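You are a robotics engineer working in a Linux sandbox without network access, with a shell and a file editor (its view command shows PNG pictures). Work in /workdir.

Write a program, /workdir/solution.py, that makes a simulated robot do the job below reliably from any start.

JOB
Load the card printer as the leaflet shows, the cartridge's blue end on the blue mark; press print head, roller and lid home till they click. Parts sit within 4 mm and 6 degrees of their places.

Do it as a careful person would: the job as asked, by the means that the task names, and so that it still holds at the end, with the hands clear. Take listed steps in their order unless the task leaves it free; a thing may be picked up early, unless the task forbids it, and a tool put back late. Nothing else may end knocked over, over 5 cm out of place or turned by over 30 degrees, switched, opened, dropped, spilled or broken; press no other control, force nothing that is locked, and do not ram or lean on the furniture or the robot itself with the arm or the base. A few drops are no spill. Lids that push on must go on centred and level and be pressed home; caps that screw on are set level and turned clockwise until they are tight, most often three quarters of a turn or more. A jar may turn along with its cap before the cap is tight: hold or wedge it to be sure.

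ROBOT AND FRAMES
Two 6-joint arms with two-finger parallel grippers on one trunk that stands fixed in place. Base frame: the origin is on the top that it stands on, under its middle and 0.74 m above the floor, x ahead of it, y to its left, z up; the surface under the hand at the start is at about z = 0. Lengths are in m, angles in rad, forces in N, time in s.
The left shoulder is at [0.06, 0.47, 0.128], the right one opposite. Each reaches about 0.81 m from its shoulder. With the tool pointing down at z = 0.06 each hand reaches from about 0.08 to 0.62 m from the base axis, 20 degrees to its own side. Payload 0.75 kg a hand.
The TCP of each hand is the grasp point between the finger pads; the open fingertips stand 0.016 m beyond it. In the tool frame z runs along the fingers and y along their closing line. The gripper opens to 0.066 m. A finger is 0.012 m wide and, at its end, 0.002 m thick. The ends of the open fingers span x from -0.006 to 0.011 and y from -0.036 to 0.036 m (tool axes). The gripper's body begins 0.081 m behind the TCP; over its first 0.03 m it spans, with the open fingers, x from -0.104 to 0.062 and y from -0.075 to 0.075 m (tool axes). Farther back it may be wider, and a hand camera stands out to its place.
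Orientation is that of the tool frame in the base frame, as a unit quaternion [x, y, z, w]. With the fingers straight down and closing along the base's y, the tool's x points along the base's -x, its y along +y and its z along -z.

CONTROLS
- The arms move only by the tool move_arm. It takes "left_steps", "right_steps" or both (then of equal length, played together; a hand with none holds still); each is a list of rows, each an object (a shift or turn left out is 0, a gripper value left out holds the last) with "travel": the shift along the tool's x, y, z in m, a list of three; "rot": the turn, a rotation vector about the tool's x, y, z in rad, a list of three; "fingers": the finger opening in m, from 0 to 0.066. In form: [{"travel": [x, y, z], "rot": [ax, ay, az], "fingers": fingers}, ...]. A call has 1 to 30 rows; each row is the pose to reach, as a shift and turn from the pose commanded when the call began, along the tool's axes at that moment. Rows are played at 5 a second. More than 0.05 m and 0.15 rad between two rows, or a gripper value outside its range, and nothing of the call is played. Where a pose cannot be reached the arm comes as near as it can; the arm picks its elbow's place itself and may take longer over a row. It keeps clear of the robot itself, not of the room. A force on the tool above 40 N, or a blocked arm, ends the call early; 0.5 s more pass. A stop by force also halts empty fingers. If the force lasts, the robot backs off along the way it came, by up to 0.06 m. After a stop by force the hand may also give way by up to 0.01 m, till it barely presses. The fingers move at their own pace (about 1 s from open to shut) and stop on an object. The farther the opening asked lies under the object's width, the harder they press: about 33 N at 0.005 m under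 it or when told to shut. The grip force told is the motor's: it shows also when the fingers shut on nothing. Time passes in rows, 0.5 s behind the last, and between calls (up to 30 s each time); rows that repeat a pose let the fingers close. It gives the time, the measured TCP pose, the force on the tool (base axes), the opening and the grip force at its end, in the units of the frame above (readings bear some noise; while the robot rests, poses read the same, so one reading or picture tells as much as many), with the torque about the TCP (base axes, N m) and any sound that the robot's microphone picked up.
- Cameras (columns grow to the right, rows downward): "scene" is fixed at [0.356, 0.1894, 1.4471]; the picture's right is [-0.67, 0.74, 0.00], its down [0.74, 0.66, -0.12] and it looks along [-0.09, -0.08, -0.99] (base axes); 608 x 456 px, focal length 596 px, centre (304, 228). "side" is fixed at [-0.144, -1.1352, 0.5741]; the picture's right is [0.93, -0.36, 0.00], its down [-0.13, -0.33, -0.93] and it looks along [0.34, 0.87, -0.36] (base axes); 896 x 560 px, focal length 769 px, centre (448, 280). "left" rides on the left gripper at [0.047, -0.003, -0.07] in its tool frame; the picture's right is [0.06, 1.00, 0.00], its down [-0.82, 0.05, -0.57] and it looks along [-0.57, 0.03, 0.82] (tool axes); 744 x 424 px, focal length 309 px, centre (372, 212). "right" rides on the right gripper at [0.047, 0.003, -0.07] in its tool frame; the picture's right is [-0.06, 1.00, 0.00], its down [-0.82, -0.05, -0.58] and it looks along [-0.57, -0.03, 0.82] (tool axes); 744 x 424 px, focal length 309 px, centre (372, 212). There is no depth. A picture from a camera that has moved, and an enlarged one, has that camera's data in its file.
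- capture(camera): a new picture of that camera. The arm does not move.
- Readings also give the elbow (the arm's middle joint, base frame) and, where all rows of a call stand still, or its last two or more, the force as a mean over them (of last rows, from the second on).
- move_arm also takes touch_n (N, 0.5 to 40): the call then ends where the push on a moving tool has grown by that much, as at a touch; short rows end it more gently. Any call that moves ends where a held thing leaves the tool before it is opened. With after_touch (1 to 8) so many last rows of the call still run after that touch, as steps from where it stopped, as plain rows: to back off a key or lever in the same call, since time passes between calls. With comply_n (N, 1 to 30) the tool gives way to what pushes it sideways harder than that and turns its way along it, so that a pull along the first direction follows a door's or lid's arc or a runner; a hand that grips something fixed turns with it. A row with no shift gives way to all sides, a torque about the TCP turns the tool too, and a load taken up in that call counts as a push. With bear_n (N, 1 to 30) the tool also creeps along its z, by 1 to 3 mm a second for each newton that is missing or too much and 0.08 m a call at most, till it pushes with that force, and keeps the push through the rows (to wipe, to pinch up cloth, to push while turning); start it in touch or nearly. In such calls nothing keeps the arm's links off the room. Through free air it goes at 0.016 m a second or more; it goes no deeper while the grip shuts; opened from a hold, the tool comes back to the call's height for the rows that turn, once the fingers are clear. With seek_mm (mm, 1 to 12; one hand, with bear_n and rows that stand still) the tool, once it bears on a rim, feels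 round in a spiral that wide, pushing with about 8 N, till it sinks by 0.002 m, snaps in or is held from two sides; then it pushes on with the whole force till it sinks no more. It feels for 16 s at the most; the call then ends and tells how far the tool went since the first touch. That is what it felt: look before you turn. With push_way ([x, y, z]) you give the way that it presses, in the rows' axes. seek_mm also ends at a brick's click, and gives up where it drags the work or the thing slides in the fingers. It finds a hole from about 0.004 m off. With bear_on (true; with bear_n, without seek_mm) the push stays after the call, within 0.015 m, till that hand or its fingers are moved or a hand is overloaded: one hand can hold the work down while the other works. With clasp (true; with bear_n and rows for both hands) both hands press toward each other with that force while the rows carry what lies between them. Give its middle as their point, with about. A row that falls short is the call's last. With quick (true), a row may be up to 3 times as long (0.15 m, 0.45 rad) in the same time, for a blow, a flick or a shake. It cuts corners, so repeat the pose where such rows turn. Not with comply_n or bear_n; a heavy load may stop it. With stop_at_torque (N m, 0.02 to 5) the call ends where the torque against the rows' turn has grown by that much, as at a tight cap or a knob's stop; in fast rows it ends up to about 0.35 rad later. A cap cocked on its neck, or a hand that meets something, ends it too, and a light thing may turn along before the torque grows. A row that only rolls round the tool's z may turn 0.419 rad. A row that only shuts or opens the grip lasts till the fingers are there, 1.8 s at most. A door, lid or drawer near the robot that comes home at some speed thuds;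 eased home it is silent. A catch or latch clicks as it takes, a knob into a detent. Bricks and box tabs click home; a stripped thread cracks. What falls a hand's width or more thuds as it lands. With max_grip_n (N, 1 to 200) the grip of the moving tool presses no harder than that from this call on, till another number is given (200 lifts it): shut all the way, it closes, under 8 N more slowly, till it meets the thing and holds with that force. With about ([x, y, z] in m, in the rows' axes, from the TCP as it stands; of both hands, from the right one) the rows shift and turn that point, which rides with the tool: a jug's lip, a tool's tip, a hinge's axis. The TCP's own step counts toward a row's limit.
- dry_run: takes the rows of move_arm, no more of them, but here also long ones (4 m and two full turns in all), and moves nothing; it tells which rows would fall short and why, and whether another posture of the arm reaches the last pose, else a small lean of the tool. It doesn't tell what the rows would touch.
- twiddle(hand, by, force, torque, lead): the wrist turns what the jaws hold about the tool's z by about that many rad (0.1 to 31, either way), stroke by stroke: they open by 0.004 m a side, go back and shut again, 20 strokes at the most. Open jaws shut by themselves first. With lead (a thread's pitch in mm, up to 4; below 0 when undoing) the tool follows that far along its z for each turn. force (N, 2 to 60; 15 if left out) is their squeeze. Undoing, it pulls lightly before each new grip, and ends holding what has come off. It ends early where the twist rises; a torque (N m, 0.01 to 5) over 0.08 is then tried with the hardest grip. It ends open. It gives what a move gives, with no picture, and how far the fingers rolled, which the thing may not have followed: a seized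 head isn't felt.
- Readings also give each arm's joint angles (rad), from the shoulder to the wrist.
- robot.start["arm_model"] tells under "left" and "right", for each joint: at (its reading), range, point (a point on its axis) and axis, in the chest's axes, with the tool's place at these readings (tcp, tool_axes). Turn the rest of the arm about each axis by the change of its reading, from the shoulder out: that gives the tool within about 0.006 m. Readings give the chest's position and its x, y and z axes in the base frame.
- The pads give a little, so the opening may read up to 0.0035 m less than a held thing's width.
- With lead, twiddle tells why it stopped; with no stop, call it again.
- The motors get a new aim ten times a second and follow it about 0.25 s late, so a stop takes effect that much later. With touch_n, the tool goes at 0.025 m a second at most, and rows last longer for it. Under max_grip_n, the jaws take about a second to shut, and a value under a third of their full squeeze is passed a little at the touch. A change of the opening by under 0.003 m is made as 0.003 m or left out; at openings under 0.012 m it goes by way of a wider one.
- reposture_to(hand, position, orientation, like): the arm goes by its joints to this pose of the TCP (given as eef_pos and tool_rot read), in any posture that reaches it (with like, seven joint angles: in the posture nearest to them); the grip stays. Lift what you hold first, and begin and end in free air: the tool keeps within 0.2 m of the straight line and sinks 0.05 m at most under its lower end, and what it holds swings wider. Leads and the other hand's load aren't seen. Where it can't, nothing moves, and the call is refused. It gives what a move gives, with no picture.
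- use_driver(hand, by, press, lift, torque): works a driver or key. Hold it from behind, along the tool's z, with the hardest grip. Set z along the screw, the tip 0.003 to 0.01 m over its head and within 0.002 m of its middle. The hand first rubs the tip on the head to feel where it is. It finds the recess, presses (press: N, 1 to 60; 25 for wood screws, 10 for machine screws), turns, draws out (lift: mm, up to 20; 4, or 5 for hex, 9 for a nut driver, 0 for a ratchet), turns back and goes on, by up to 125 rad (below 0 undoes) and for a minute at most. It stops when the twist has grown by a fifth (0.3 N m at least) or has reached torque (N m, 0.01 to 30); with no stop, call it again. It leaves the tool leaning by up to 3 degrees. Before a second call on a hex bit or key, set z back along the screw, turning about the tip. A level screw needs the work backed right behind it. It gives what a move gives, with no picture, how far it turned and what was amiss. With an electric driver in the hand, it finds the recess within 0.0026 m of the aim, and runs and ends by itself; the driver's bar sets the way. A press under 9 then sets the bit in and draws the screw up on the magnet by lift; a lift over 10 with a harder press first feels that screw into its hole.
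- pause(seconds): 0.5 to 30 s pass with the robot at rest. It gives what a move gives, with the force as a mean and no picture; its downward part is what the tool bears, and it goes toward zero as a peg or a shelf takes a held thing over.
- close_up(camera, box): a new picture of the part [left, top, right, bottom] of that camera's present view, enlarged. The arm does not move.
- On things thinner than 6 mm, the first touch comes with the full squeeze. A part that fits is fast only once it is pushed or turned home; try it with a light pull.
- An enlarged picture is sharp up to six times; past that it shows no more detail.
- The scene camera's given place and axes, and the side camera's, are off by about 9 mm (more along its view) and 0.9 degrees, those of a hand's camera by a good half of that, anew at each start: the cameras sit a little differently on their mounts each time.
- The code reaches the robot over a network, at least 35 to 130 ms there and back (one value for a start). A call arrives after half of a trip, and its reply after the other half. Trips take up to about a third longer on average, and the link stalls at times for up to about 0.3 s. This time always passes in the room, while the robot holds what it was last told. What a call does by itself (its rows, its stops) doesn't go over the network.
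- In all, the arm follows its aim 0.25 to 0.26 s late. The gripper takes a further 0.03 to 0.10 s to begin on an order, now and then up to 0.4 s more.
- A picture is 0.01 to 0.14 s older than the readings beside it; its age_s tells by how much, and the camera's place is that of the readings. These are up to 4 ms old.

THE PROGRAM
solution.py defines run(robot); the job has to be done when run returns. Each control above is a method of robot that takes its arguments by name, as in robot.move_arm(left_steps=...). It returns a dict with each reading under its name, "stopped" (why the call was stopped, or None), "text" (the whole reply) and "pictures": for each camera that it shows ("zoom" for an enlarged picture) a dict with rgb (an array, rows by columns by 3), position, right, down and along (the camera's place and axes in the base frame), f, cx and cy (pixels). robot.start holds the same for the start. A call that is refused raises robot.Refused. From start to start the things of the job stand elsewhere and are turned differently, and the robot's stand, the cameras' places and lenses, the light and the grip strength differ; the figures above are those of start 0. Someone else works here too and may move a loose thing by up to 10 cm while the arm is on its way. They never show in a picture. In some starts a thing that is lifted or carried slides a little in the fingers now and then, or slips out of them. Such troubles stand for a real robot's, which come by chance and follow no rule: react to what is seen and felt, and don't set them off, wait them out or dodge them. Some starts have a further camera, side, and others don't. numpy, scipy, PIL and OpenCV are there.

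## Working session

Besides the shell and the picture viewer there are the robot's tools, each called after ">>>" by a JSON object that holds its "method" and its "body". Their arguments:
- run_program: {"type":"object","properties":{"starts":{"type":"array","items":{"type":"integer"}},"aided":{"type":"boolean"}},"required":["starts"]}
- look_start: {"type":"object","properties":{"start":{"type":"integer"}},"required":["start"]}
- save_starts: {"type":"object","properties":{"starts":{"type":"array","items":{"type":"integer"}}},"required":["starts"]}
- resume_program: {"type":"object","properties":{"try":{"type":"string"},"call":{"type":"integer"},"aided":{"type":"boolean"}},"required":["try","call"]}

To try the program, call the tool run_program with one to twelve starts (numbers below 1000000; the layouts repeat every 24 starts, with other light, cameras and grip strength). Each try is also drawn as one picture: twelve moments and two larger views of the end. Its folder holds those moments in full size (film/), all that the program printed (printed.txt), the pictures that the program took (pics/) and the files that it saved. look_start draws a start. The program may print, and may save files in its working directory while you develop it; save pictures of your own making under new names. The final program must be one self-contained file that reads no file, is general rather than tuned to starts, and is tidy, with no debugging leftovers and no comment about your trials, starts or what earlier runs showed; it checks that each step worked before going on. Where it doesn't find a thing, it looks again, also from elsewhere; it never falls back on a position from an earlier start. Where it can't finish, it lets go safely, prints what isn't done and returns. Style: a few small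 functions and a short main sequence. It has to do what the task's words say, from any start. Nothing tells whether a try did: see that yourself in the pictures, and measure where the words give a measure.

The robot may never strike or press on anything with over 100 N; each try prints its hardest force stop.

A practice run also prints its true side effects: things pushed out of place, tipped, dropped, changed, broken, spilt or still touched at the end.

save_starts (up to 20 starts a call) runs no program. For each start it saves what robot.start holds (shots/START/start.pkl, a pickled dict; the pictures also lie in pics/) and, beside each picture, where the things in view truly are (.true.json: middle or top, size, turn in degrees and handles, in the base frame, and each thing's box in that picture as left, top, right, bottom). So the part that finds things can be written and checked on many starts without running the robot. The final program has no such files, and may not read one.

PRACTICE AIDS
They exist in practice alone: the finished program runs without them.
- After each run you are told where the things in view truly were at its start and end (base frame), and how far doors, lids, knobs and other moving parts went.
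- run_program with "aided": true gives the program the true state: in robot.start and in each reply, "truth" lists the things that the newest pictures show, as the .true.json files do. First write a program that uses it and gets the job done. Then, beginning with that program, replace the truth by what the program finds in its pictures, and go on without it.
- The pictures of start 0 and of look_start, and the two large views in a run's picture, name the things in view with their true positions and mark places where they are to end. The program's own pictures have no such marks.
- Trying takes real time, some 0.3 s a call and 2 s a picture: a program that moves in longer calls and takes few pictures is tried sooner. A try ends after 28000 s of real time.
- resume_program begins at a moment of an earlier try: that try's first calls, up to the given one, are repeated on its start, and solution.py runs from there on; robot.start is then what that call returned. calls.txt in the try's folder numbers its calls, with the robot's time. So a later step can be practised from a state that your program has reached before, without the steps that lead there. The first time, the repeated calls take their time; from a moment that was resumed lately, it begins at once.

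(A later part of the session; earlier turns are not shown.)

View /workdir/m0.png

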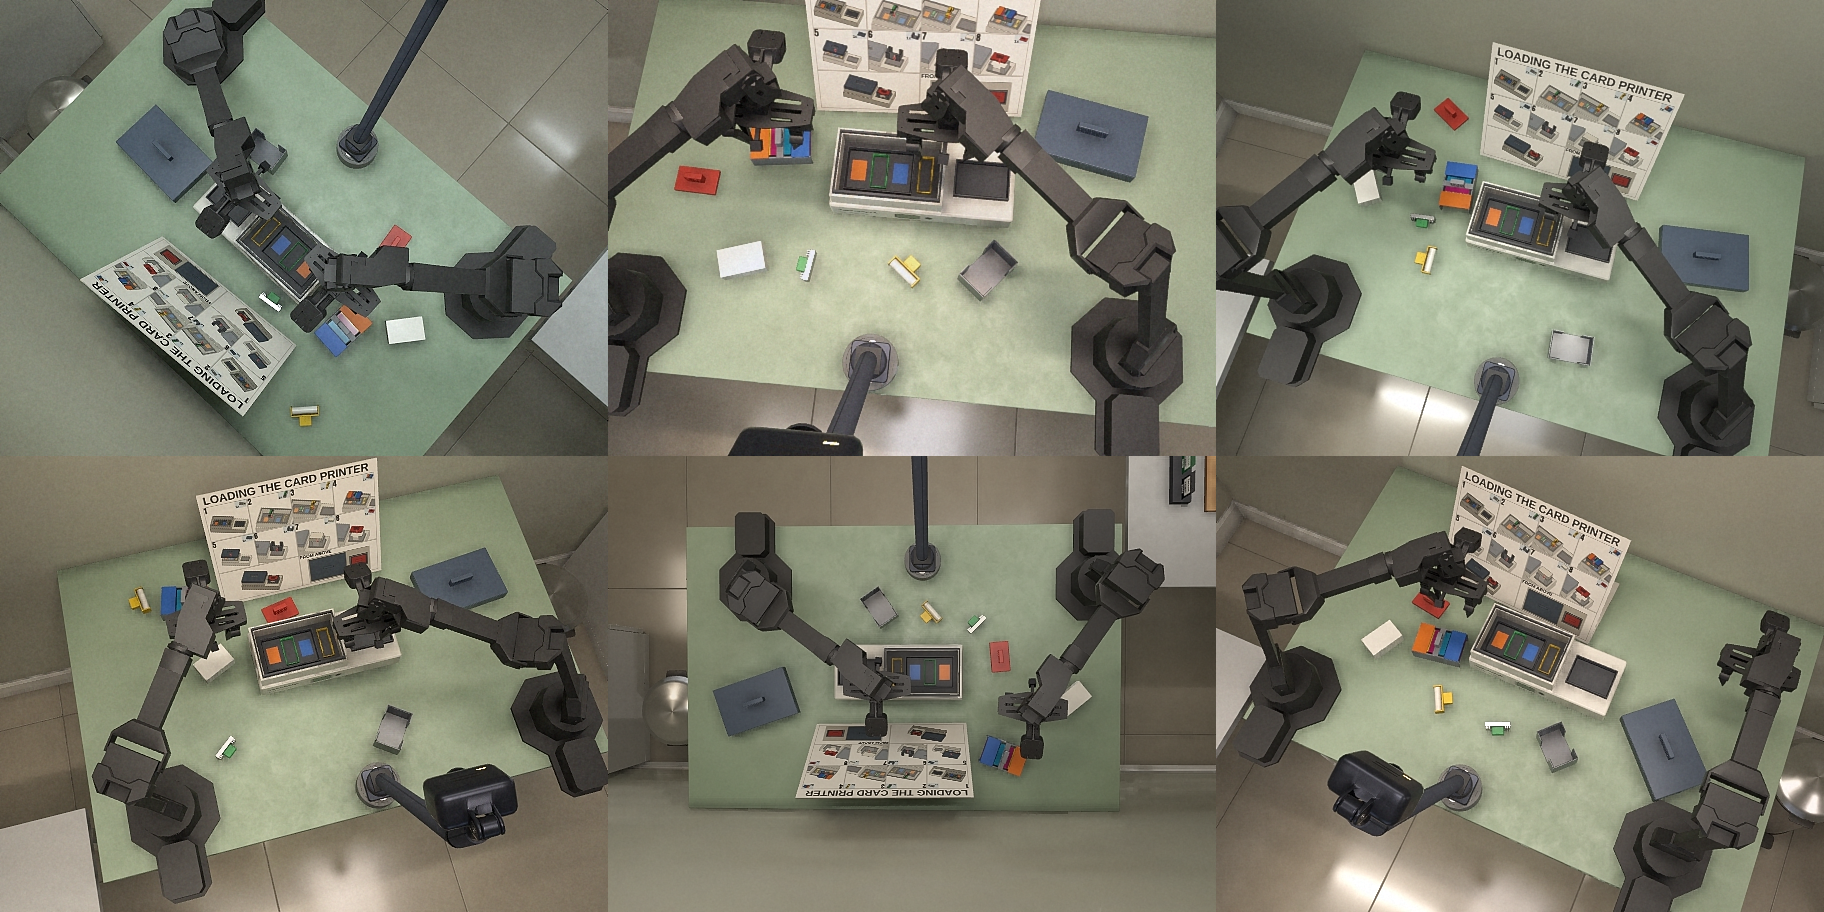

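View /workdir/m1.png

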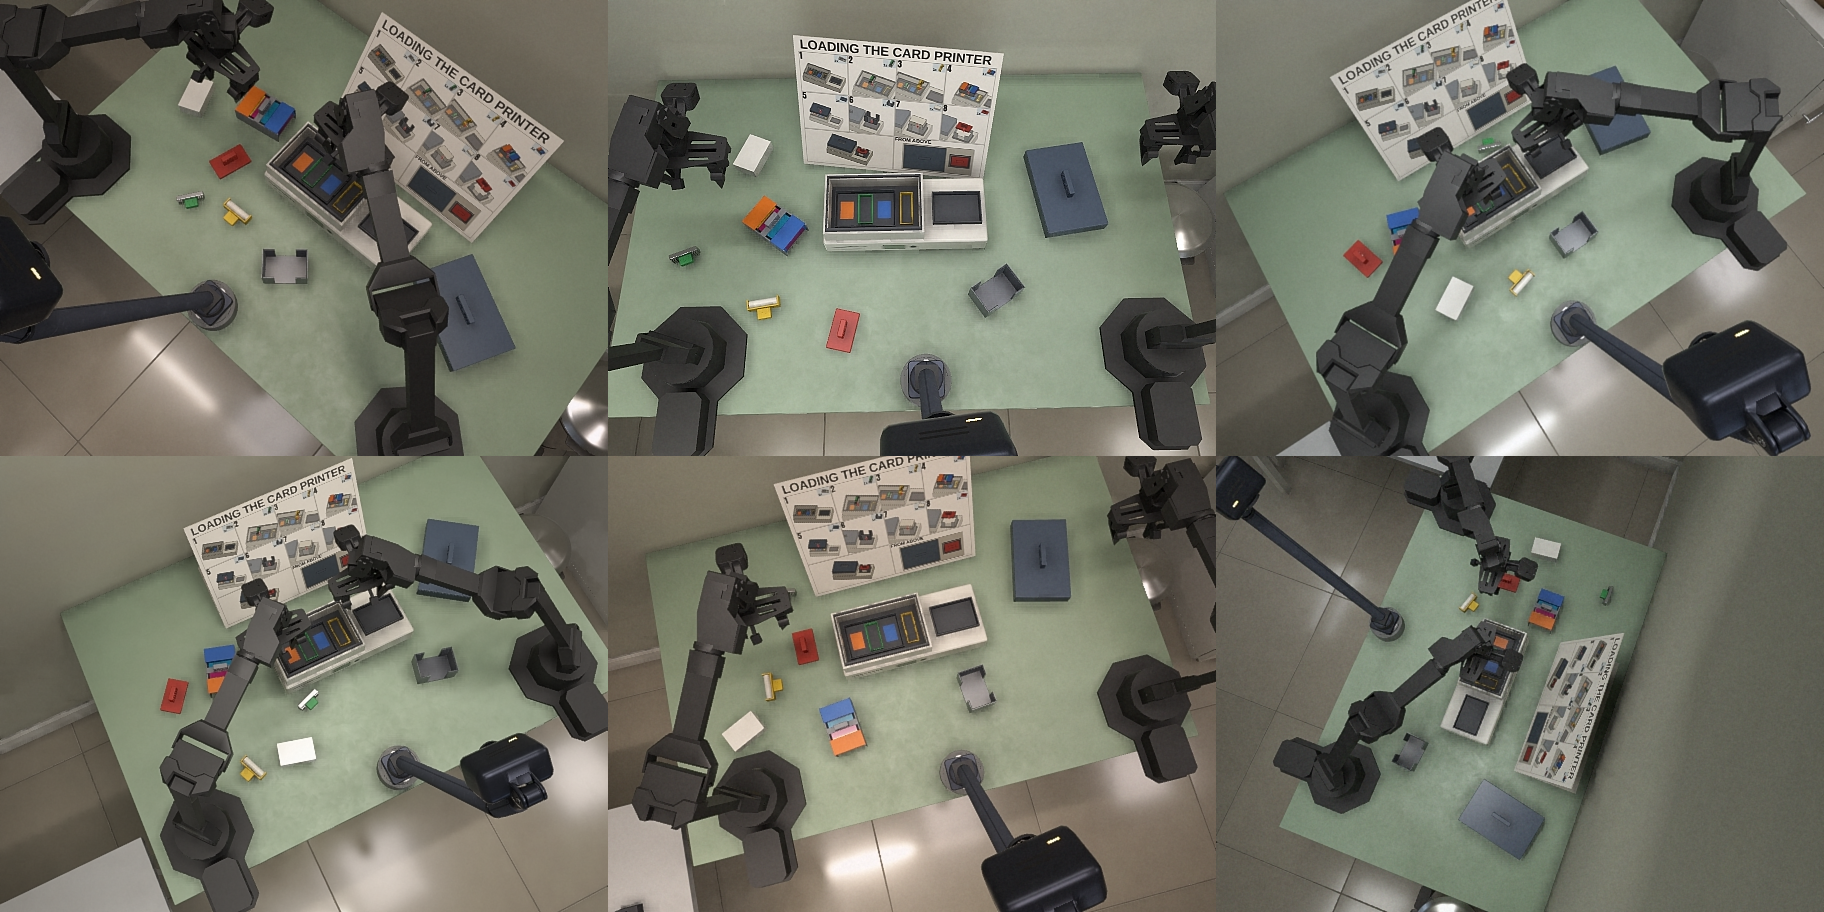

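```bash
cd /workdir
cat > lib0.py <<'E'
import numpy as np, pickle
from scipy.spatial.transform import Rotation as Rot
def pose(r,h):
    return np.array(r[h+'_eef_pos']), Rot.from_quat(r[h+'_tool_rot']).as_matrix()
DOWN=np.diag([-1.,1,-1])
def ori(yaw,lean=0):
    return Rot.from_euler('z',yaw,degrees=True).as_matrix()@DOWN@Rot.from_euler('y',lean,degrees=True).as_matrix()
class Arm:
    def __init__(s,robot,h):
        s.robot=robot; s.h=h; s.r=robot.start; s.p,s.R=pose(s.r,h)
    def go(s,p,R=None,f=None,step=0.04,hold=1,**kw):
        R=s.R if R is None else R; p=np.array(p,float)
        while True:
            d=s.R.T@(p-s.p); w=Rot.from_matrix(s.R.T@R).as_rotvec()
            n=max(1,int(np.ceil(max(np.linalg.norm(d)/step,np.linalg.norm(w)/0.14))))
            m=min(n,28)
            rows=[dict(travel=list(d*k/n),rot=list(w*k/n)) for k in list(range(1,m+1))+[m]*hold]
            if f is not None:
                for x in rows: x['fingers']=f
            s.r=s.robot.move_arm(**{s.h+'_steps':rows},**kw)
            s.p=s.p+s.R@d*m/n; s.R=s.R@Rot.from_rotvec(w*m/n).as_matrix()
            if m==n or s.r['stopped']: break
        q,Q=pose(s.r,s.h)
        print(s.h,'t',s.r['time'],'cmd',s.p.round(4),'err mm',((q-s.p)*1e3).round(1),'deg',np.degrees(Rot.from_matrix(Q@s.R.T).as_rotvec()).round(1),'F',s.r[s.h+'_wrist_force'],'w',s.r[s.h+'_width'],s.r['stopped'],list(s.r.get('pictures',{})))
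        return s.r
E
cat > solution.py <<'E'
import sys, os, pickle, time, numpy as np
sys.path.insert(0,'/workdir')
from lib0 import *
def run(robot):
    print(os.getcwd())
    T={t['name']:t for t in robot.start['truth']}
    L=Arm(robot,'left'); R=Arm(robot,'right')
    log=[]
    def shot(a,name,zoom=None):
        r=robot.capture(camera=a.h); log.append((name,a.h,a.r,r))
        if zoom: 
            z=robot.close_up(camera=a.h,box=zoom); log.append((name+'_z',a.h,a.r,z))
    r=R.go([0.3,-0.4,0.25]); print(r['text']); print(r.keys())
    def around(a,name,c,yaws,hz,d,zoom=None,lean=0):
        for y in yaws:
            O=ori(y,lean); ax=O@np.array([-0.57,0,0.82])
            cam=np.array(c)+np.array([0,0,0.])-ax*d
            p=cam-O@np.array([0.047,0,-0.07])+O[:,0]*0.03
            a.go([p[0],p[1],max(a.p[2],0.16)],O); a.go(p,O); shot(a,f'{name}_{y}',zoom); a.go([p[0],p[1],max(p[2],0.16)],O)
    Z=[248,40,496,181]
    around(L,'head',T['print head']['centre'],[-7,-52,-97,38,83],0,0.17,Z)
    around(L,'roller',T['cleaning roller']['centre'],[-40,-85,-130,5],0,0.17,Z)
    around(L,'pack',T['blank card pack']['centre'],[18,-72],0,0.2,None)
    around(L,'weight',T['card weight']['centre'],[0,-45,-90],0,0.2,[186,20,558,232])
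    around(L,'cart',T['ribbon cartridge']['centre'],[7,-40,-83],0,0.25,[186,0,558,212])
    c=np.array(T['card printer']['centre'])
    around(L,'bay',c+[0,0.07,0.02],[0,-45,-90],0,0.28,[186,0,558,212])
    L.go([0.3,0.4,0.25],ori(0))
    around(R,'hopper',T['card hopper']['centre'],[50,95,140,5],0,0.22,[186,20,558,232])
    around(R,'lid',T['printer lid']['centre'],[-11,34,79],0,0.32,None)
    around(R,'tray',c+[0,-0.11,0.01],[0,45,90],0,0.25,[186,0,558,212])
    pickle.dump(log,open('log.pkl','wb'))
E
```

```text
(no output)
```

>>> {"method": "run_program", "body": {"starts": [1], "aided": true}}

```text
start 1: the program ran to its end; ended at 162 s after 147 calls; force stops 0; side effects: none; picture: runs/003_start1/film.png
truly, at the start (base frame, m): ribbon cartridge middle [0.411, 0.225, 0.031], turned -83.0 degrees; card hopper middle [0.188, -0.2, 0.028], turned 140.0 degrees; blank card pack middle [0.167, 0.267, 0.015], turned 108.0 degrees; card weight middle [0.323, 0.387, 0.017], turned 88.0 degrees; print head middle [0.171, 0.147, 0.012], turned 83.0 degrees; cleaning roller middle [0.184, -0.05, 0.01], turned -40.0 degrees; printer lid middle [0.487, -0.388, 0.028], turned 79.0 degrees; card printer middle [0.355, -0.065, 0.053], turned -90.0 degrees; card printer leaflet middle [0.605, -0.036, 0.133], turned -87.0 degrees
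truly, at the end (base frame, m): ribbon cartridge middle [0.411, 0.225, 0.031], turned -83.0 degrees; card hopper middle [0.188, -0.2, 0.028], turned 140.0 degrees; blank card pack middle [0.167, 0.267, 0.015], turned 108.0 degrees; card weight middle [0.323, 0.387, 0.017], turned 88.0 degrees; print head middle [0.171, 0.147, 0.012], turned 83.0 degrees; cleaning roller middle [0.184, -0.05, 0.01], turned -40.0 degrees; printer lid middle [0.487, -0.388, 0.028], turned 79.0 degrees; card printer middle [0.355, -0.065, 0.053], turned -90.0 degrees; card printer leaflet middle [0.605, -0.036, 0.133], turned -87.0 degrees
0.0661 None []
right t 132.9 cmd [ 0.08   -0.2094  0.1384] err mm [0.7 0.5 3.4] deg [ 1.  -0.8  0. ] F [-1.6, 0.2, 2.1] w 0.0661 None []
right t 134.3 cmd [ 0.08   -0.2094  0.16  ] err mm [ 0.2 -3.4 -6.4] deg [-0.7 -0.8  0. ] F [0.7, -0.1, -4.1] w 0.0661 None []
right t 136.7 cmd [ 0.3246 -0.3564  0.16  ] err mm [-4.  -0.5 -3.9] deg [0.5 0.2 0.2] F [-5.2, -1.3, -1.5] w 0.0661 None []
right t 138.0 cmd [ 0.3246 -0.3564  0.2204] err mm [-2.  -2.2 -5.5] deg [0.2 0.8 0.2] F [-1.2, 0.8, -3.8] w 0.0661 None []
right t 139.2 cmd [ 0.3246 -0.3564  0.2204] err mm [-2.  -2.2 -5.4] deg [0.2 0.9 0.2] F [-0.9, 0.1, -4.1] w 0.0661 None []
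right t 141.2 cmd [ 0.3499 -0.4805  0.2204] err mm [-5.6  0.4 -4.3] deg [ 1.1  0.3 -0.2] F [-5.0, 1.2, -2.5] w 0.0661 None []
right t 142.3 cmd [ 0.3499 -0.4805  0.2204] err mm [-5.3  0.4 -4.1] deg [ 1.   0.3 -0. ] F [-5.5, 1.2, -3.9] w 0.0661 None []
right t 143.5 cmd [ 0.3499 -0.4805  0.2204] err mm [-5.3  0.4 -4.1] deg [ 1.   0.3 -0. ] F [-4.8, 1.3, -4.7] w 0.0661 None []
right t 145.5 cmd [ 0.4554 -0.5504  0.2204] err mm [-2.5  2.5 -4.8] deg [1.4 0.5 0.1] F [-5.5, 1.5, -1.8] w 0.0661 None []
right t 146.6 cmd [ 0.4554 -0.5504  0.2204] err mm [-2.5  2.5 -4.8] deg [1.4 0.5 0.1] F [-5.4, 1.0, -2.5] w 0.0661 None []
right t 147.8 cmd [ 0.4554 -0.5504  0.2204] err mm [-2.5  2.5 -4.8] deg [1.4 0.5 0.1] F [-3.9, 1.3, -2.0] w 0.0661 None []
right t 150.8 cmd [ 0.2295 -0.175   0.2204] err mm [-0.4 -4.8  1.9] deg [ 0.2 -0.3  0.5] F [-3.1, -5.5, -2.8] w 0.0661 None []
right t 151.9 cmd [ 0.2295 -0.175   0.198 ] err mm [ 1.3 -1.4  6.5] deg [ 0.8 -0.7  0.2] F [0.9, 0.9, 3.6] w 0.0661 None []
right t 153.2 cmd [ 0.2295 -0.175   0.198 ] err mm [ 1.3 -1.4  6.4] deg [ 0.8 -0.7  0.2] F [0.9, -0.1, 4.1] w 0.0661 None []
right t 155.3 cmd [ 0.2663 -0.2637  0.198 ] err mm [-0.2  2.  -0.8] deg [ 0.1 -0.1  0.1] F [3.6, 5.0, 2.6] w 0.0661 None []
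right t 156.3 cmd [ 0.2663 -0.2637  0.198 ] err mm [-0.5  1.5 -0.4] deg [ 0.3 -0.2  0.1] F [3.7, 5.5, 2.3] w 0.0661 None []
right t 157.7 cmd [ 0.2663 -0.2637  0.198 ] err mm [-0.5  1.5 -0.4] deg [ 0.3 -0.2  0.1] F [2.8, 4.9, 1.6] w 0.0661 None []
right t 159.7 cmd [ 0.355  -0.3005  0.198 ] err mm [-4.9 -0.3 -1.2] deg [0.3 0.3 0.2] F [-6.0, -1.8, -4.3] w 0.0661 None []
right t 160.8 cmd [ 0.355  -0.3005  0.198 ] err mm [-4.7 -0.5 -1. ] deg [0.3 0.3 0.2] F [-6.6, -2.7, -4.1] w 0.0661 None []
right t 162.1 cmd [ 0.355  -0.3005  0.198 ] err mm [-4.7 -0.5 -1. ] deg [0.3 0.3 0.2] F [-7.0, -2.3, -4.5] w 0.0661 None []
```

```bash
cd /workdir; head -42 runs/003_start1/printed.txt | cut -c1-400; ls runs/003_start1; cat > mont.py <<'E'
import pickle, sys, cv2, numpy as np
def mont(ims,out,cols=2,labels=None,scale=1):
    h=max(i.shape[0] for i in ims); w=max(i.shape[1] for i in ims); rows=(len(ims)+cols-1)//cols
    W=np.zeros((h*rows,w*cols,3),np.uint8)
    for k,i in enumerate(ims):
        i=np.ascontiguousarray(i).copy()
        if labels: cv2.putText(i,labels[k],(5,18),0,0.6,(255,255,0),2)
        W[(k//cols)*h:(k//cols)*h+i.shape[0],(k%cols)*w:(k%cols)*w+i.shape[1]]=i
    if scale!=1: W=cv2.resize(W,None,fx=scale,fy=scale,interpolation=cv2.INTER_AREA)
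    cv2.imwrite(out,W[...,::-1])
if __name__=='__main__':
    log=pickle.load(open(sys.argv[1],'rb')); d={n:list(r['pictures'].values())[0]['rgb'] for n,h,a,r in log}
    if len(sys.argv)==2: print(list(d))
    else: mont([d[n] for n in sys.argv[2:]],'v.png',labels=sys.argv[2:])
E
python3 mont.py runs/003_start1/log.pkl; python3 mont.py runs/003_start1/log.pkl head_-7 head_-7_z head_-52_z head_-97_z head_38_z head_83_z
```

```text
/workdir/runs/003_start1
right t 2.5 cmd [ 0.3  -0.4   0.25] err mm [1.6 1.3 1. ] deg [ 0.7 -0.1  0.1] F [5.7, 3.6, 4.0] w 0.0661 None []
time: 2.5
left_eef_pos: [0.3114, 0.1663, 0.2846]
left_tool_rot: [0.002, 1.0, 0.009, -0.01]
left_wrist_force: [-4.0, 3.2, -4.3]
left_moment: [-0.06, -0.12, -0.01]
left_width: 0.0661
left_grip_force: 0.0
left_joint angles: [0.878, 0.164, 0.0, 1.171, 0.003, 1.833, 0.873]
left_elbow: [0.129, 0.3872, 0.4143]
right_eef_pos: [0.3016, -0.3987, 0.251]
right_tool_rot: [-0.005, 1.0, -0.004, -0.007]
right_wrist_force: [5.7, 3.6, 4.0]
right_moment: [-0.01, -0.12, -0.07]
right_width: 0.0661
right_grip_force: 0.0
right_joint angles: [0.288, -0.342, 0.0, 1.845, -0.002, 1.653, 0.278]
right_elbow: [0.017, -0.483, 0.4309]
right joints allow a turn about the tool's z of: [2.793, -3.316]
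chest position: [-0.0001, -0.0001, 0.1282]
chest axes: [[1.0, 0.0, 0.0], [0.0, 1.0, 0.0], [0.0, 0.0, 1.0]]
dict_keys(['stopped', 'text', 'time', 'left_eef_pos', 'left_tool_rot', 'left_wrist_force', 'left_moment', 'left_width', 'left_grip_force', 'left_joint angles', 'left_elbow', 'right_eef_pos', 'right_tool_rot', 'right_wrist_force', 'right_moment', 'right_width', 'right_grip_force', 'right_joint angles', 'right_elbow', "right joints allow a turn about the tool's z of", 'chest position', 'chest axes',
left t 4.5 cmd [0.0917 0.1567 0.2847] err mm [-0.2 -2.3 -1.3] deg [ 0.4 -0.7  0.1] F [1.5, -6.0, 3.5] w 0.0661 None []
left t 6.6 cmd [0.0917 0.1567 0.0814] err mm [ 1.6 -0.3  2. ] deg [-0.7 -0.8 -0.2] F [-0.4, -0.3, 2.2] w 0.0661 None []
left t 8.2 cmd [0.0917 0.1567 0.16  ] err mm [ 1.9  0.5 -7.3] deg [ 0.9 -0.6  0. ] F [0.4, 0.0, -2.9] w 0.0661 None []
left t 10.2 cmd [0.1218 0.21   0.16  ] err mm [ 0.2 -0.9 -2.4] deg [-0.  -0.6  0. ] F [0.5, -4.8, 1.8] w 0.0661 None []
left t 11.5 cmd [0.1218 0.21   0.0814] err mm [-0.2 -0.8 -0.7] deg [-0.7 -0.6  0. ] F [-1.1, -0.7, 1.9] w 0.0661 None []
left t 13.1 cmd [0.1218 0.21   0.16  ] err mm [-1.4  3.5 -8.3] deg [ 0.7 -0.4  0. ] F [1.2, 0.4, -4.1] w 0.0661 None []
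left t 15.1 cmd [0.1807 0.2263 0.16  ] err mm [-1.5  1.1 -1.5] deg [ 0.1 -0.3  0. ] F [-3.8, 3.9, -2.7] w 0.0661 None []
left t 16.4 cmd [0.1807 0.2263 0.0814] err mm [ 0.7 -2.7  5.6] deg [-0.6 -0.7 -0.1] F [0.2, -0.2, 3.7] w 0.0661 None []
left t 17.9 cmd [0.1807 0.2263 0.16  ] err mm [-2.   3.5 -3.4] deg [ 0.6 -0.2  0.1] F [0.9, -0.3, -4.0] w 0.0661 None []
left t 22.1 cmd [0.108  0.0978 0.16  ] err mm [ 2.6  2.4 -1.6] deg [ 0.2 -0.7 -0.2] F [-1.0, 6.3, -2.2] w 0.0661 None []
left t 23.4 cmd [0.108  0.0978 0.0814] err mm [ 2.7 -0.5  3.7] deg [-0.4 -0.6 -0.1] F [-0.1, -0.3, 2.8] w 0.0661 None []
left t 24.9 cmd [0.108  0.0978 0.16  ] err mm [ 2.1  4.6 -9.8] deg [ 1.2 -0.4  0.1] F [0.1, 0.5, -3.8] w 0.0661 None []
left t 27.0 cmd [0.1613 0.0677 0.16  ] err mm [-1.1  1.8 -0.8] deg [ 0.5 -0.5 -0.5] F [-1.1, 7.0, -2.1] w 0.0661 None []
left t 28.2 cmd [0.1613 0.0677 0.0814] err mm [ 0.5 -1.8  6.1] deg [-0.2 -0.6 -0.5] F [0.0, -0.4, 3.7] w 0.0661 None []
left t 29.8 cmd [0.1613 0.0677 0.16  ] err mm [-0.2  0.3 -6.7] deg [ 1.6 -0.3 -0.1] F [1.0, -0.5, -3.1] w 0.0661 None []
left t 33.8 cmd [0.1228 0.0014 0.16  ] err mm [ 3.6  2.2 -0.6] deg [ 0.2 -0.7  0.8] F [-0.7, 8.5, -1.7] w 0.0661 None []
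left t 35.3 cmd [0.1228 0.0014 0.0794] err mm [ 3.5 -0.5  5.7] deg [-0.3 -0.8  0.2] F [0.3, -1.1, 1.9] w 0.0661 None []
left t 37.0 cmd [0.1228 0.0014 0.16  ] err mm [  3.4   2.8 -11.5] deg [ 1.7 -0.5  0.1] F [1.1, 0.5, -4.0] w 0.0661 None []
left t 39.1 cmd [0.177  0.0296 0.16  ] err mm [-1.6 -2.2 -7.3] deg [ 1.1 -0.5  0.2] F [1.6, -7.5, 0.5] w 0.0661 None []
calls.txt
film
film.png
log.pkl
pics
printed.txt
solution.py
['head_-7', 'head_-7_z', 'head_-52', 'head_-52_z', 'head_-97', 'head_-97_z', 'head_38', 'head_38_z', 'head_83', 'head_83_z', 'roller_-40', 'roller_-40_z', 'roller_-85', 'roller_-85_z', 'roller_-130', 'roller_-130_z', 'roller_5', 'roller_5_z', 'pack_18', 'pack_-72', 'weight_0', 'weight_0_z', 'weight_-45', 'weight_-45_z', 'weight_-90', 'weight_-90_z', 'cart_7', 'cart_7_z', 'cart_-40', 'cart_-40_z', 'cart_-83', 'cart_-83_z', 'bay_0', 'bay_0_z', 'bay_-45', 'bay_-45_z', 'bay_-90', 'bay_-90_z', 'hopper_50', 'hopper_50_z', 'hopper_95', 'hopper_95_z', 'hopper_140', 'hopper_140_z', 'hopper_5', 'hopper_5_z', 'lid_-11', 'lid_34', 'lid_79', 'tray_0', 'tray_0_z', 'tray_45', 'tray_45_z', 'tray_90', 'tray_90_z']
```

View /workdir/v.png

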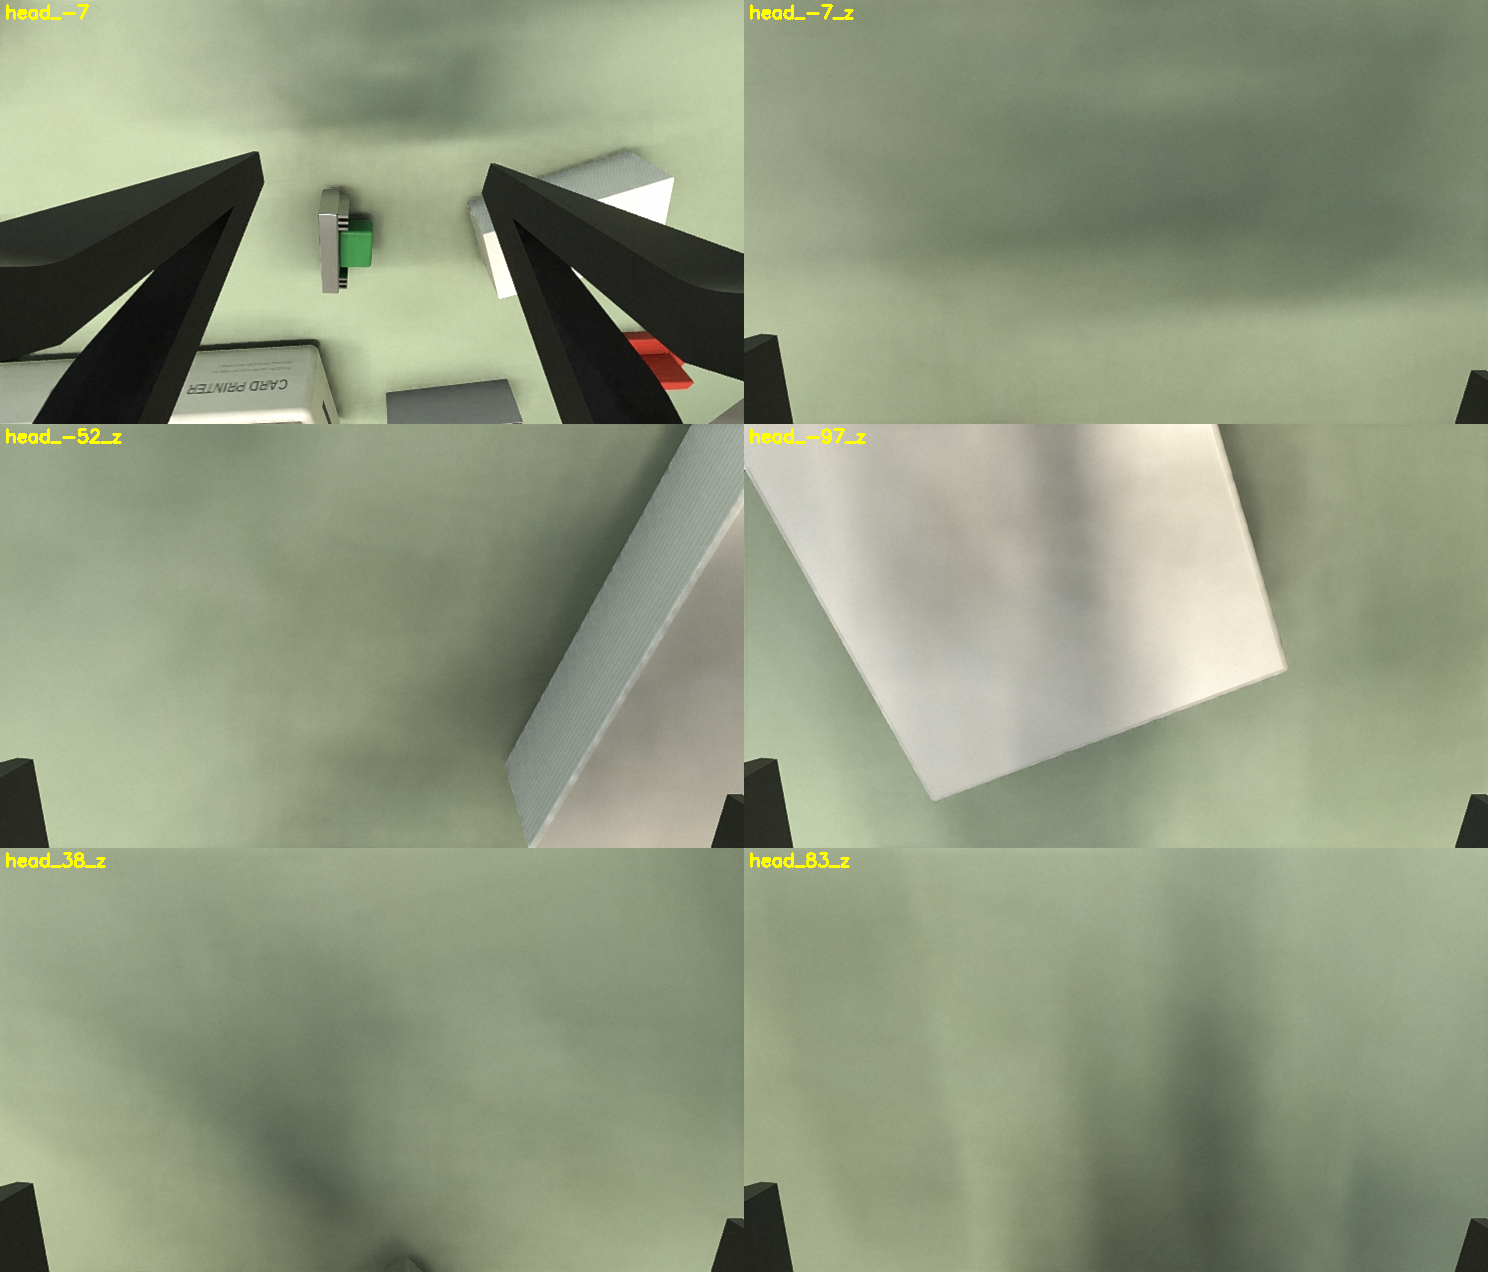

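```bash
cd /workdir; python3 - <<'E'
s=open('solution.py').read()
s=s.replace("""    def shot(a,name,zoom=None):
        r=robot.capture(camera=a.h); log.append((name,a.h,a.r,r))
        if zoom: 
""","""    def shot(a,name,zoom,c):
        r=robot.capture(camera=a.h); log.append((name,a.h,a.r,r))
        if zoom: 
            P=r['pictures'][a.h]; d=np.array(c)-P['position']; u=P['cx']+P['f']*d@P['right']/(d@P['along']); v=P['cy']+P['f']*d@P['down']/(d@P['along'])
            w=zoom[2]-zoom[0]; h=zoom[3]-zoom[1]; u=np.clip(u,w/2,744-w/2); v=np.clip(v,h/2,424-h/2)
            zoom=[int(u-w/2),int(v-h/2),int(u+w/2),int(v+h/2)]
""")
s=s.replace("+O[:,0]*0.03","-O[:,0]*0.15*d").replace("f'{name}_{y}',zoom)","f'{name}_{y}',zoom,c)")
s=s.replace("0,0.17,Z)","0,0.15,Z)").replace("r=R.go([0.3,-0.4,0.25]); print(r['text']); print(r.keys())","R.go([0.3,-0.4,0.25])")
s=s.replace("[18,-72],0,0.2,None","[18,-72],0,0.2,[186,20,558,232]").replace("0,0.32,None","0,0.32,[140,0,604,264]")
open('solution.py','w').write(s)
s=open('lib0.py').read()
s=s.replace("        print(s.h,'t'","        if s.r['stopped'] or s.verbose: print(s.h,'t'").replace("class Arm:\n","class Arm:\n    verbose=False\n")
open('lib0.py','w').write(s)
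E
```

```text
(no output)
```

>>> {"method": "run_program", "body": {"starts": [1], "aided": true}}

```text
start 1: the program ran to its end; ended at 164 s after 152 calls; force stops 0; side effects: none; picture: runs/004_start1/film.png
truly, at the start (base frame, m): ribbon cartridge middle [0.411, 0.225, 0.031], turned -83.0 degrees; card hopper middle [0.188, -0.2, 0.028], turned 140.0 degrees; blank card pack middle [0.167, 0.267, 0.015], turned 108.0 degrees; card weight middle [0.323, 0.387, 0.017], turned 88.0 degrees; print head middle [0.171, 0.147, 0.012], turned 83.0 degrees; cleaning roller middle [0.184, -0.05, 0.01], turned -40.0 degrees; printer lid middle [0.487, -0.388, 0.028], turned 79.0 degrees; card printer middle [0.355, -0.065, 0.053], turned -90.0 degrees; card printer leaflet middle [0.605, -0.036, 0.133], turned -87.0 degrees
truly, at the end (base frame, m): ribbon cartridge middle [0.411, 0.225, 0.031], turned -83.0 degrees; card hopper middle [0.188, -0.2, 0.028], turned 140.0 degrees; blank card pack middle [0.167, 0.267, 0.015], turned 108.0 degrees; card weight middle [0.323, 0.387, 0.017], turned 88.0 degrees; print head middle [0.171, 0.147, 0.012], turned 83.0 degrees; cleaning roller middle [0.184, -0.05, 0.01], turned -40.0 degrees; printer lid middle [0.487, -0.388, 0.028], turned 79.0 degrees; card printer middle [0.355, -0.065, 0.053], turned -90.0 degrees; card printer leaflet middle [0.605, -0.036, 0.133], turned -87.0 degrees
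/workdir/runs/004_start1
```

```bash
cd /workdir; L=$(ls -d runs/*|tail -1)/log.pkl; python3 mont.py $L head_-7_z head_-52_z head_-97_z head_38_z head_83_z head_83; cp v.png v1.png;  python3 mont.py $L roller_-40_z roller_-85_z roller_-130_z roller_5_z; cp v.png v2.png
```

```text
(no output)
```

View /workdir/v1.png

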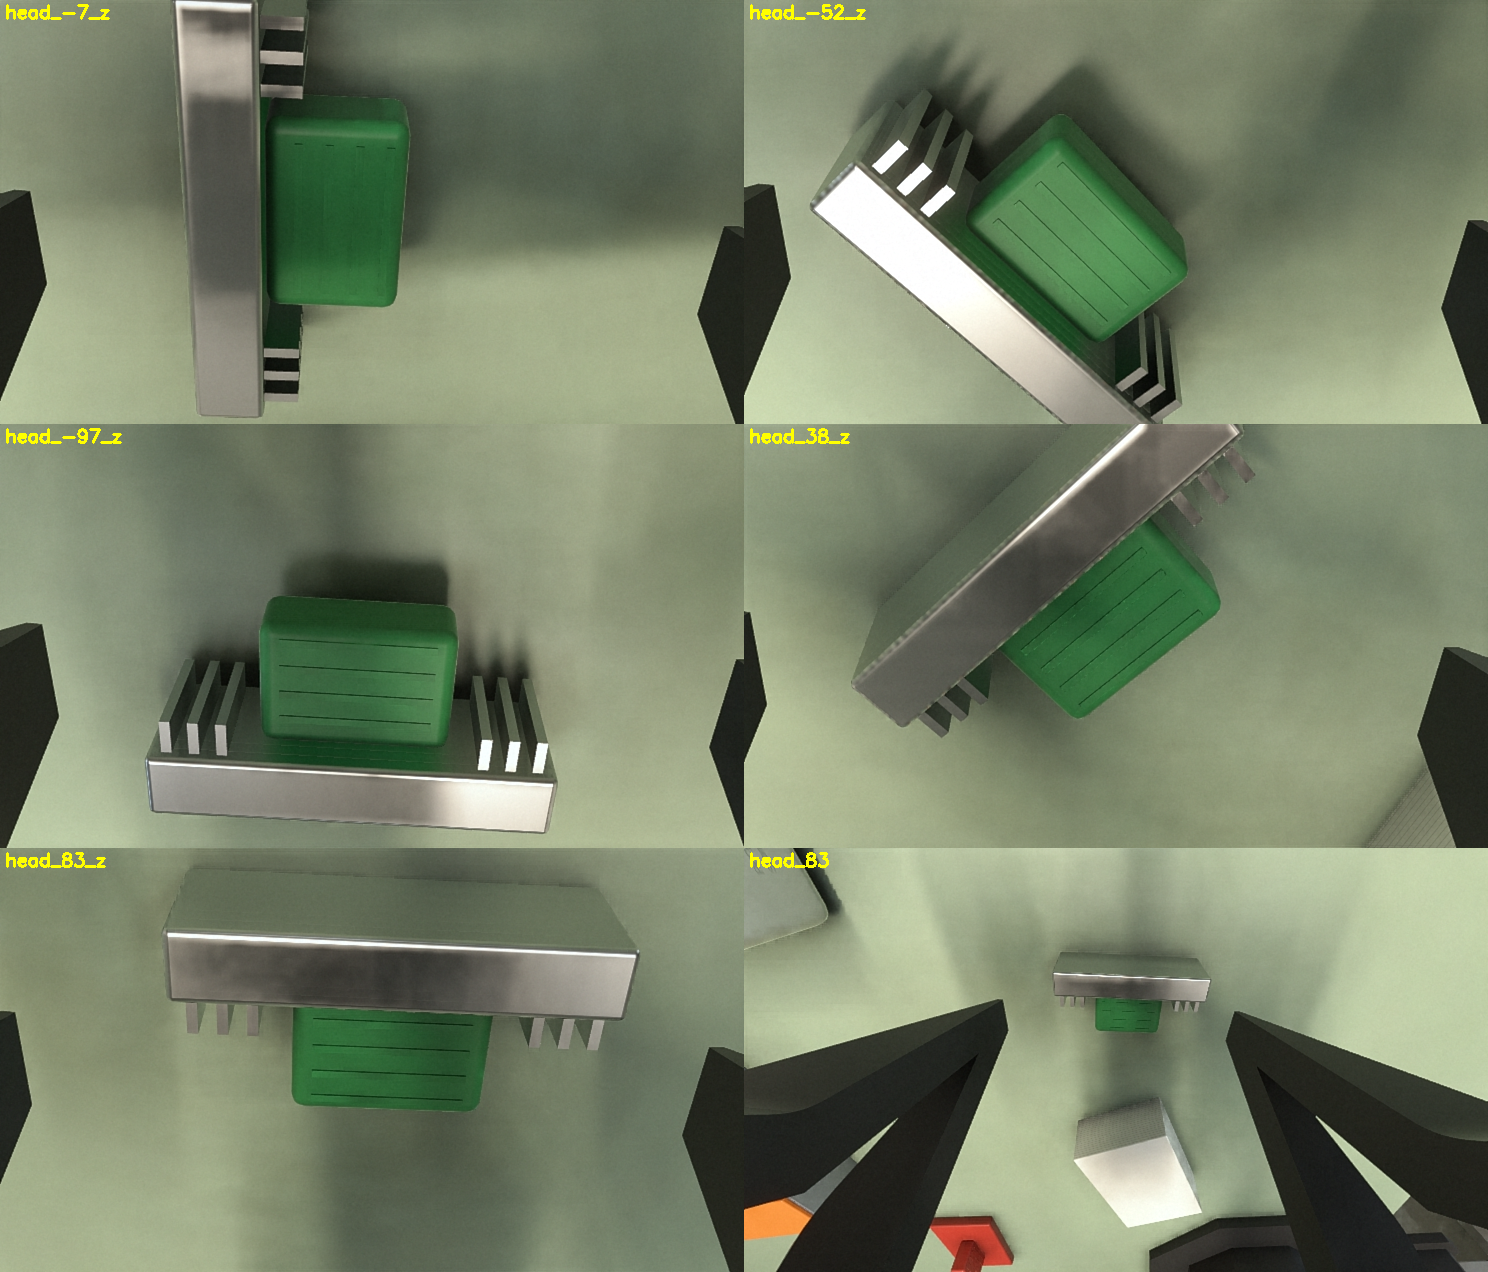

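View /workdir/v2.png

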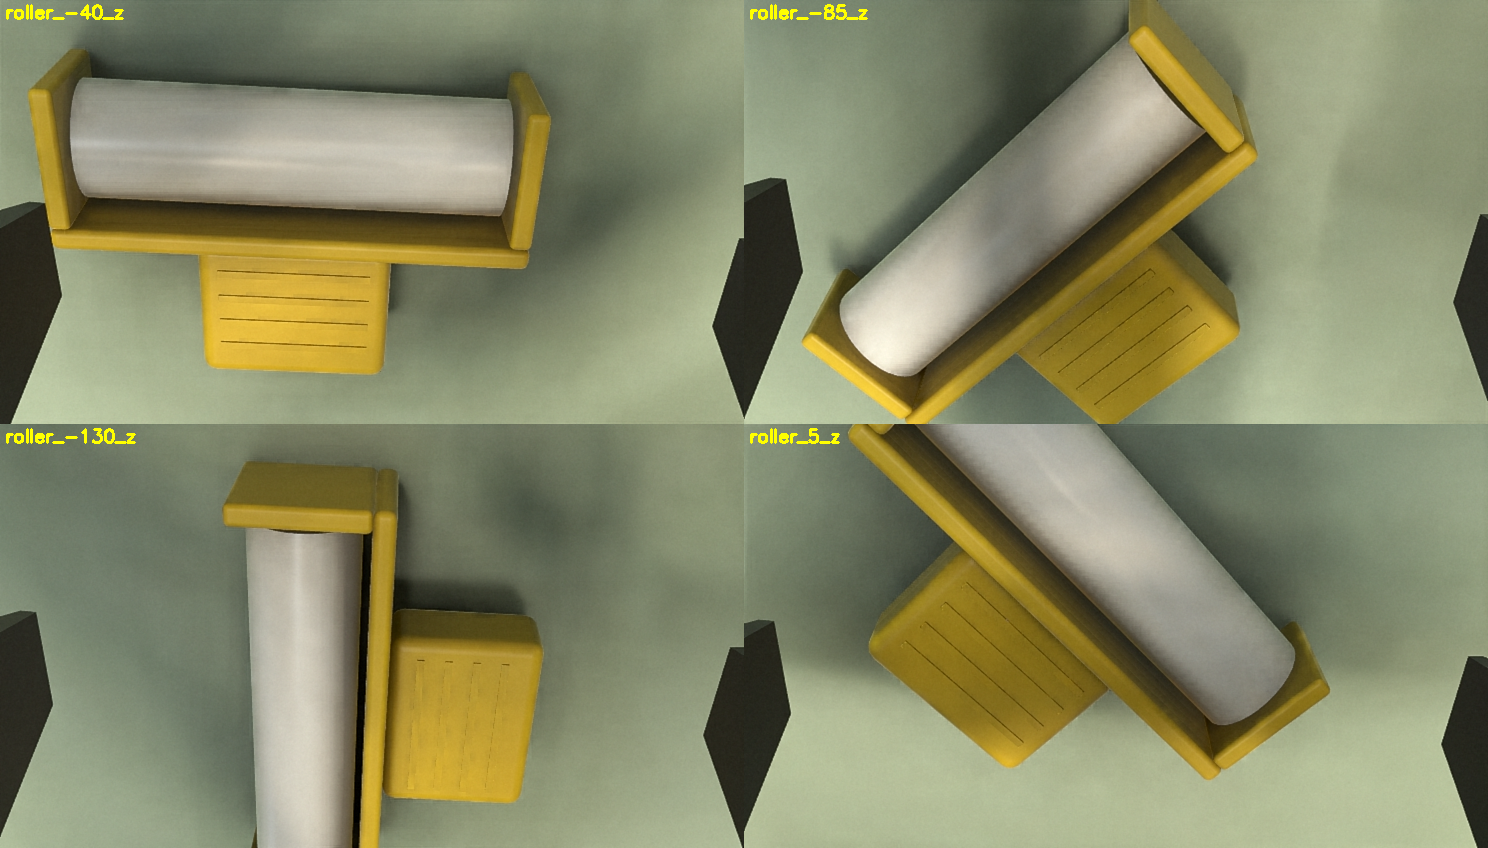

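```bash
cd /workdir; L=$(ls -d runs/*|tail -1)/log.pkl; python3 mont.py $L cart_7_z cart_-40_z cart_-83_z weight_-45_z pack_18_z lid_34_z; cp v.png v1.png;  python3 mont.py $L bay_0_z bay_-45_z bay_-90 tray_45_z hopper_50_z hopper_95_z; cp v.png v2.png
```

```text
(no output)
```

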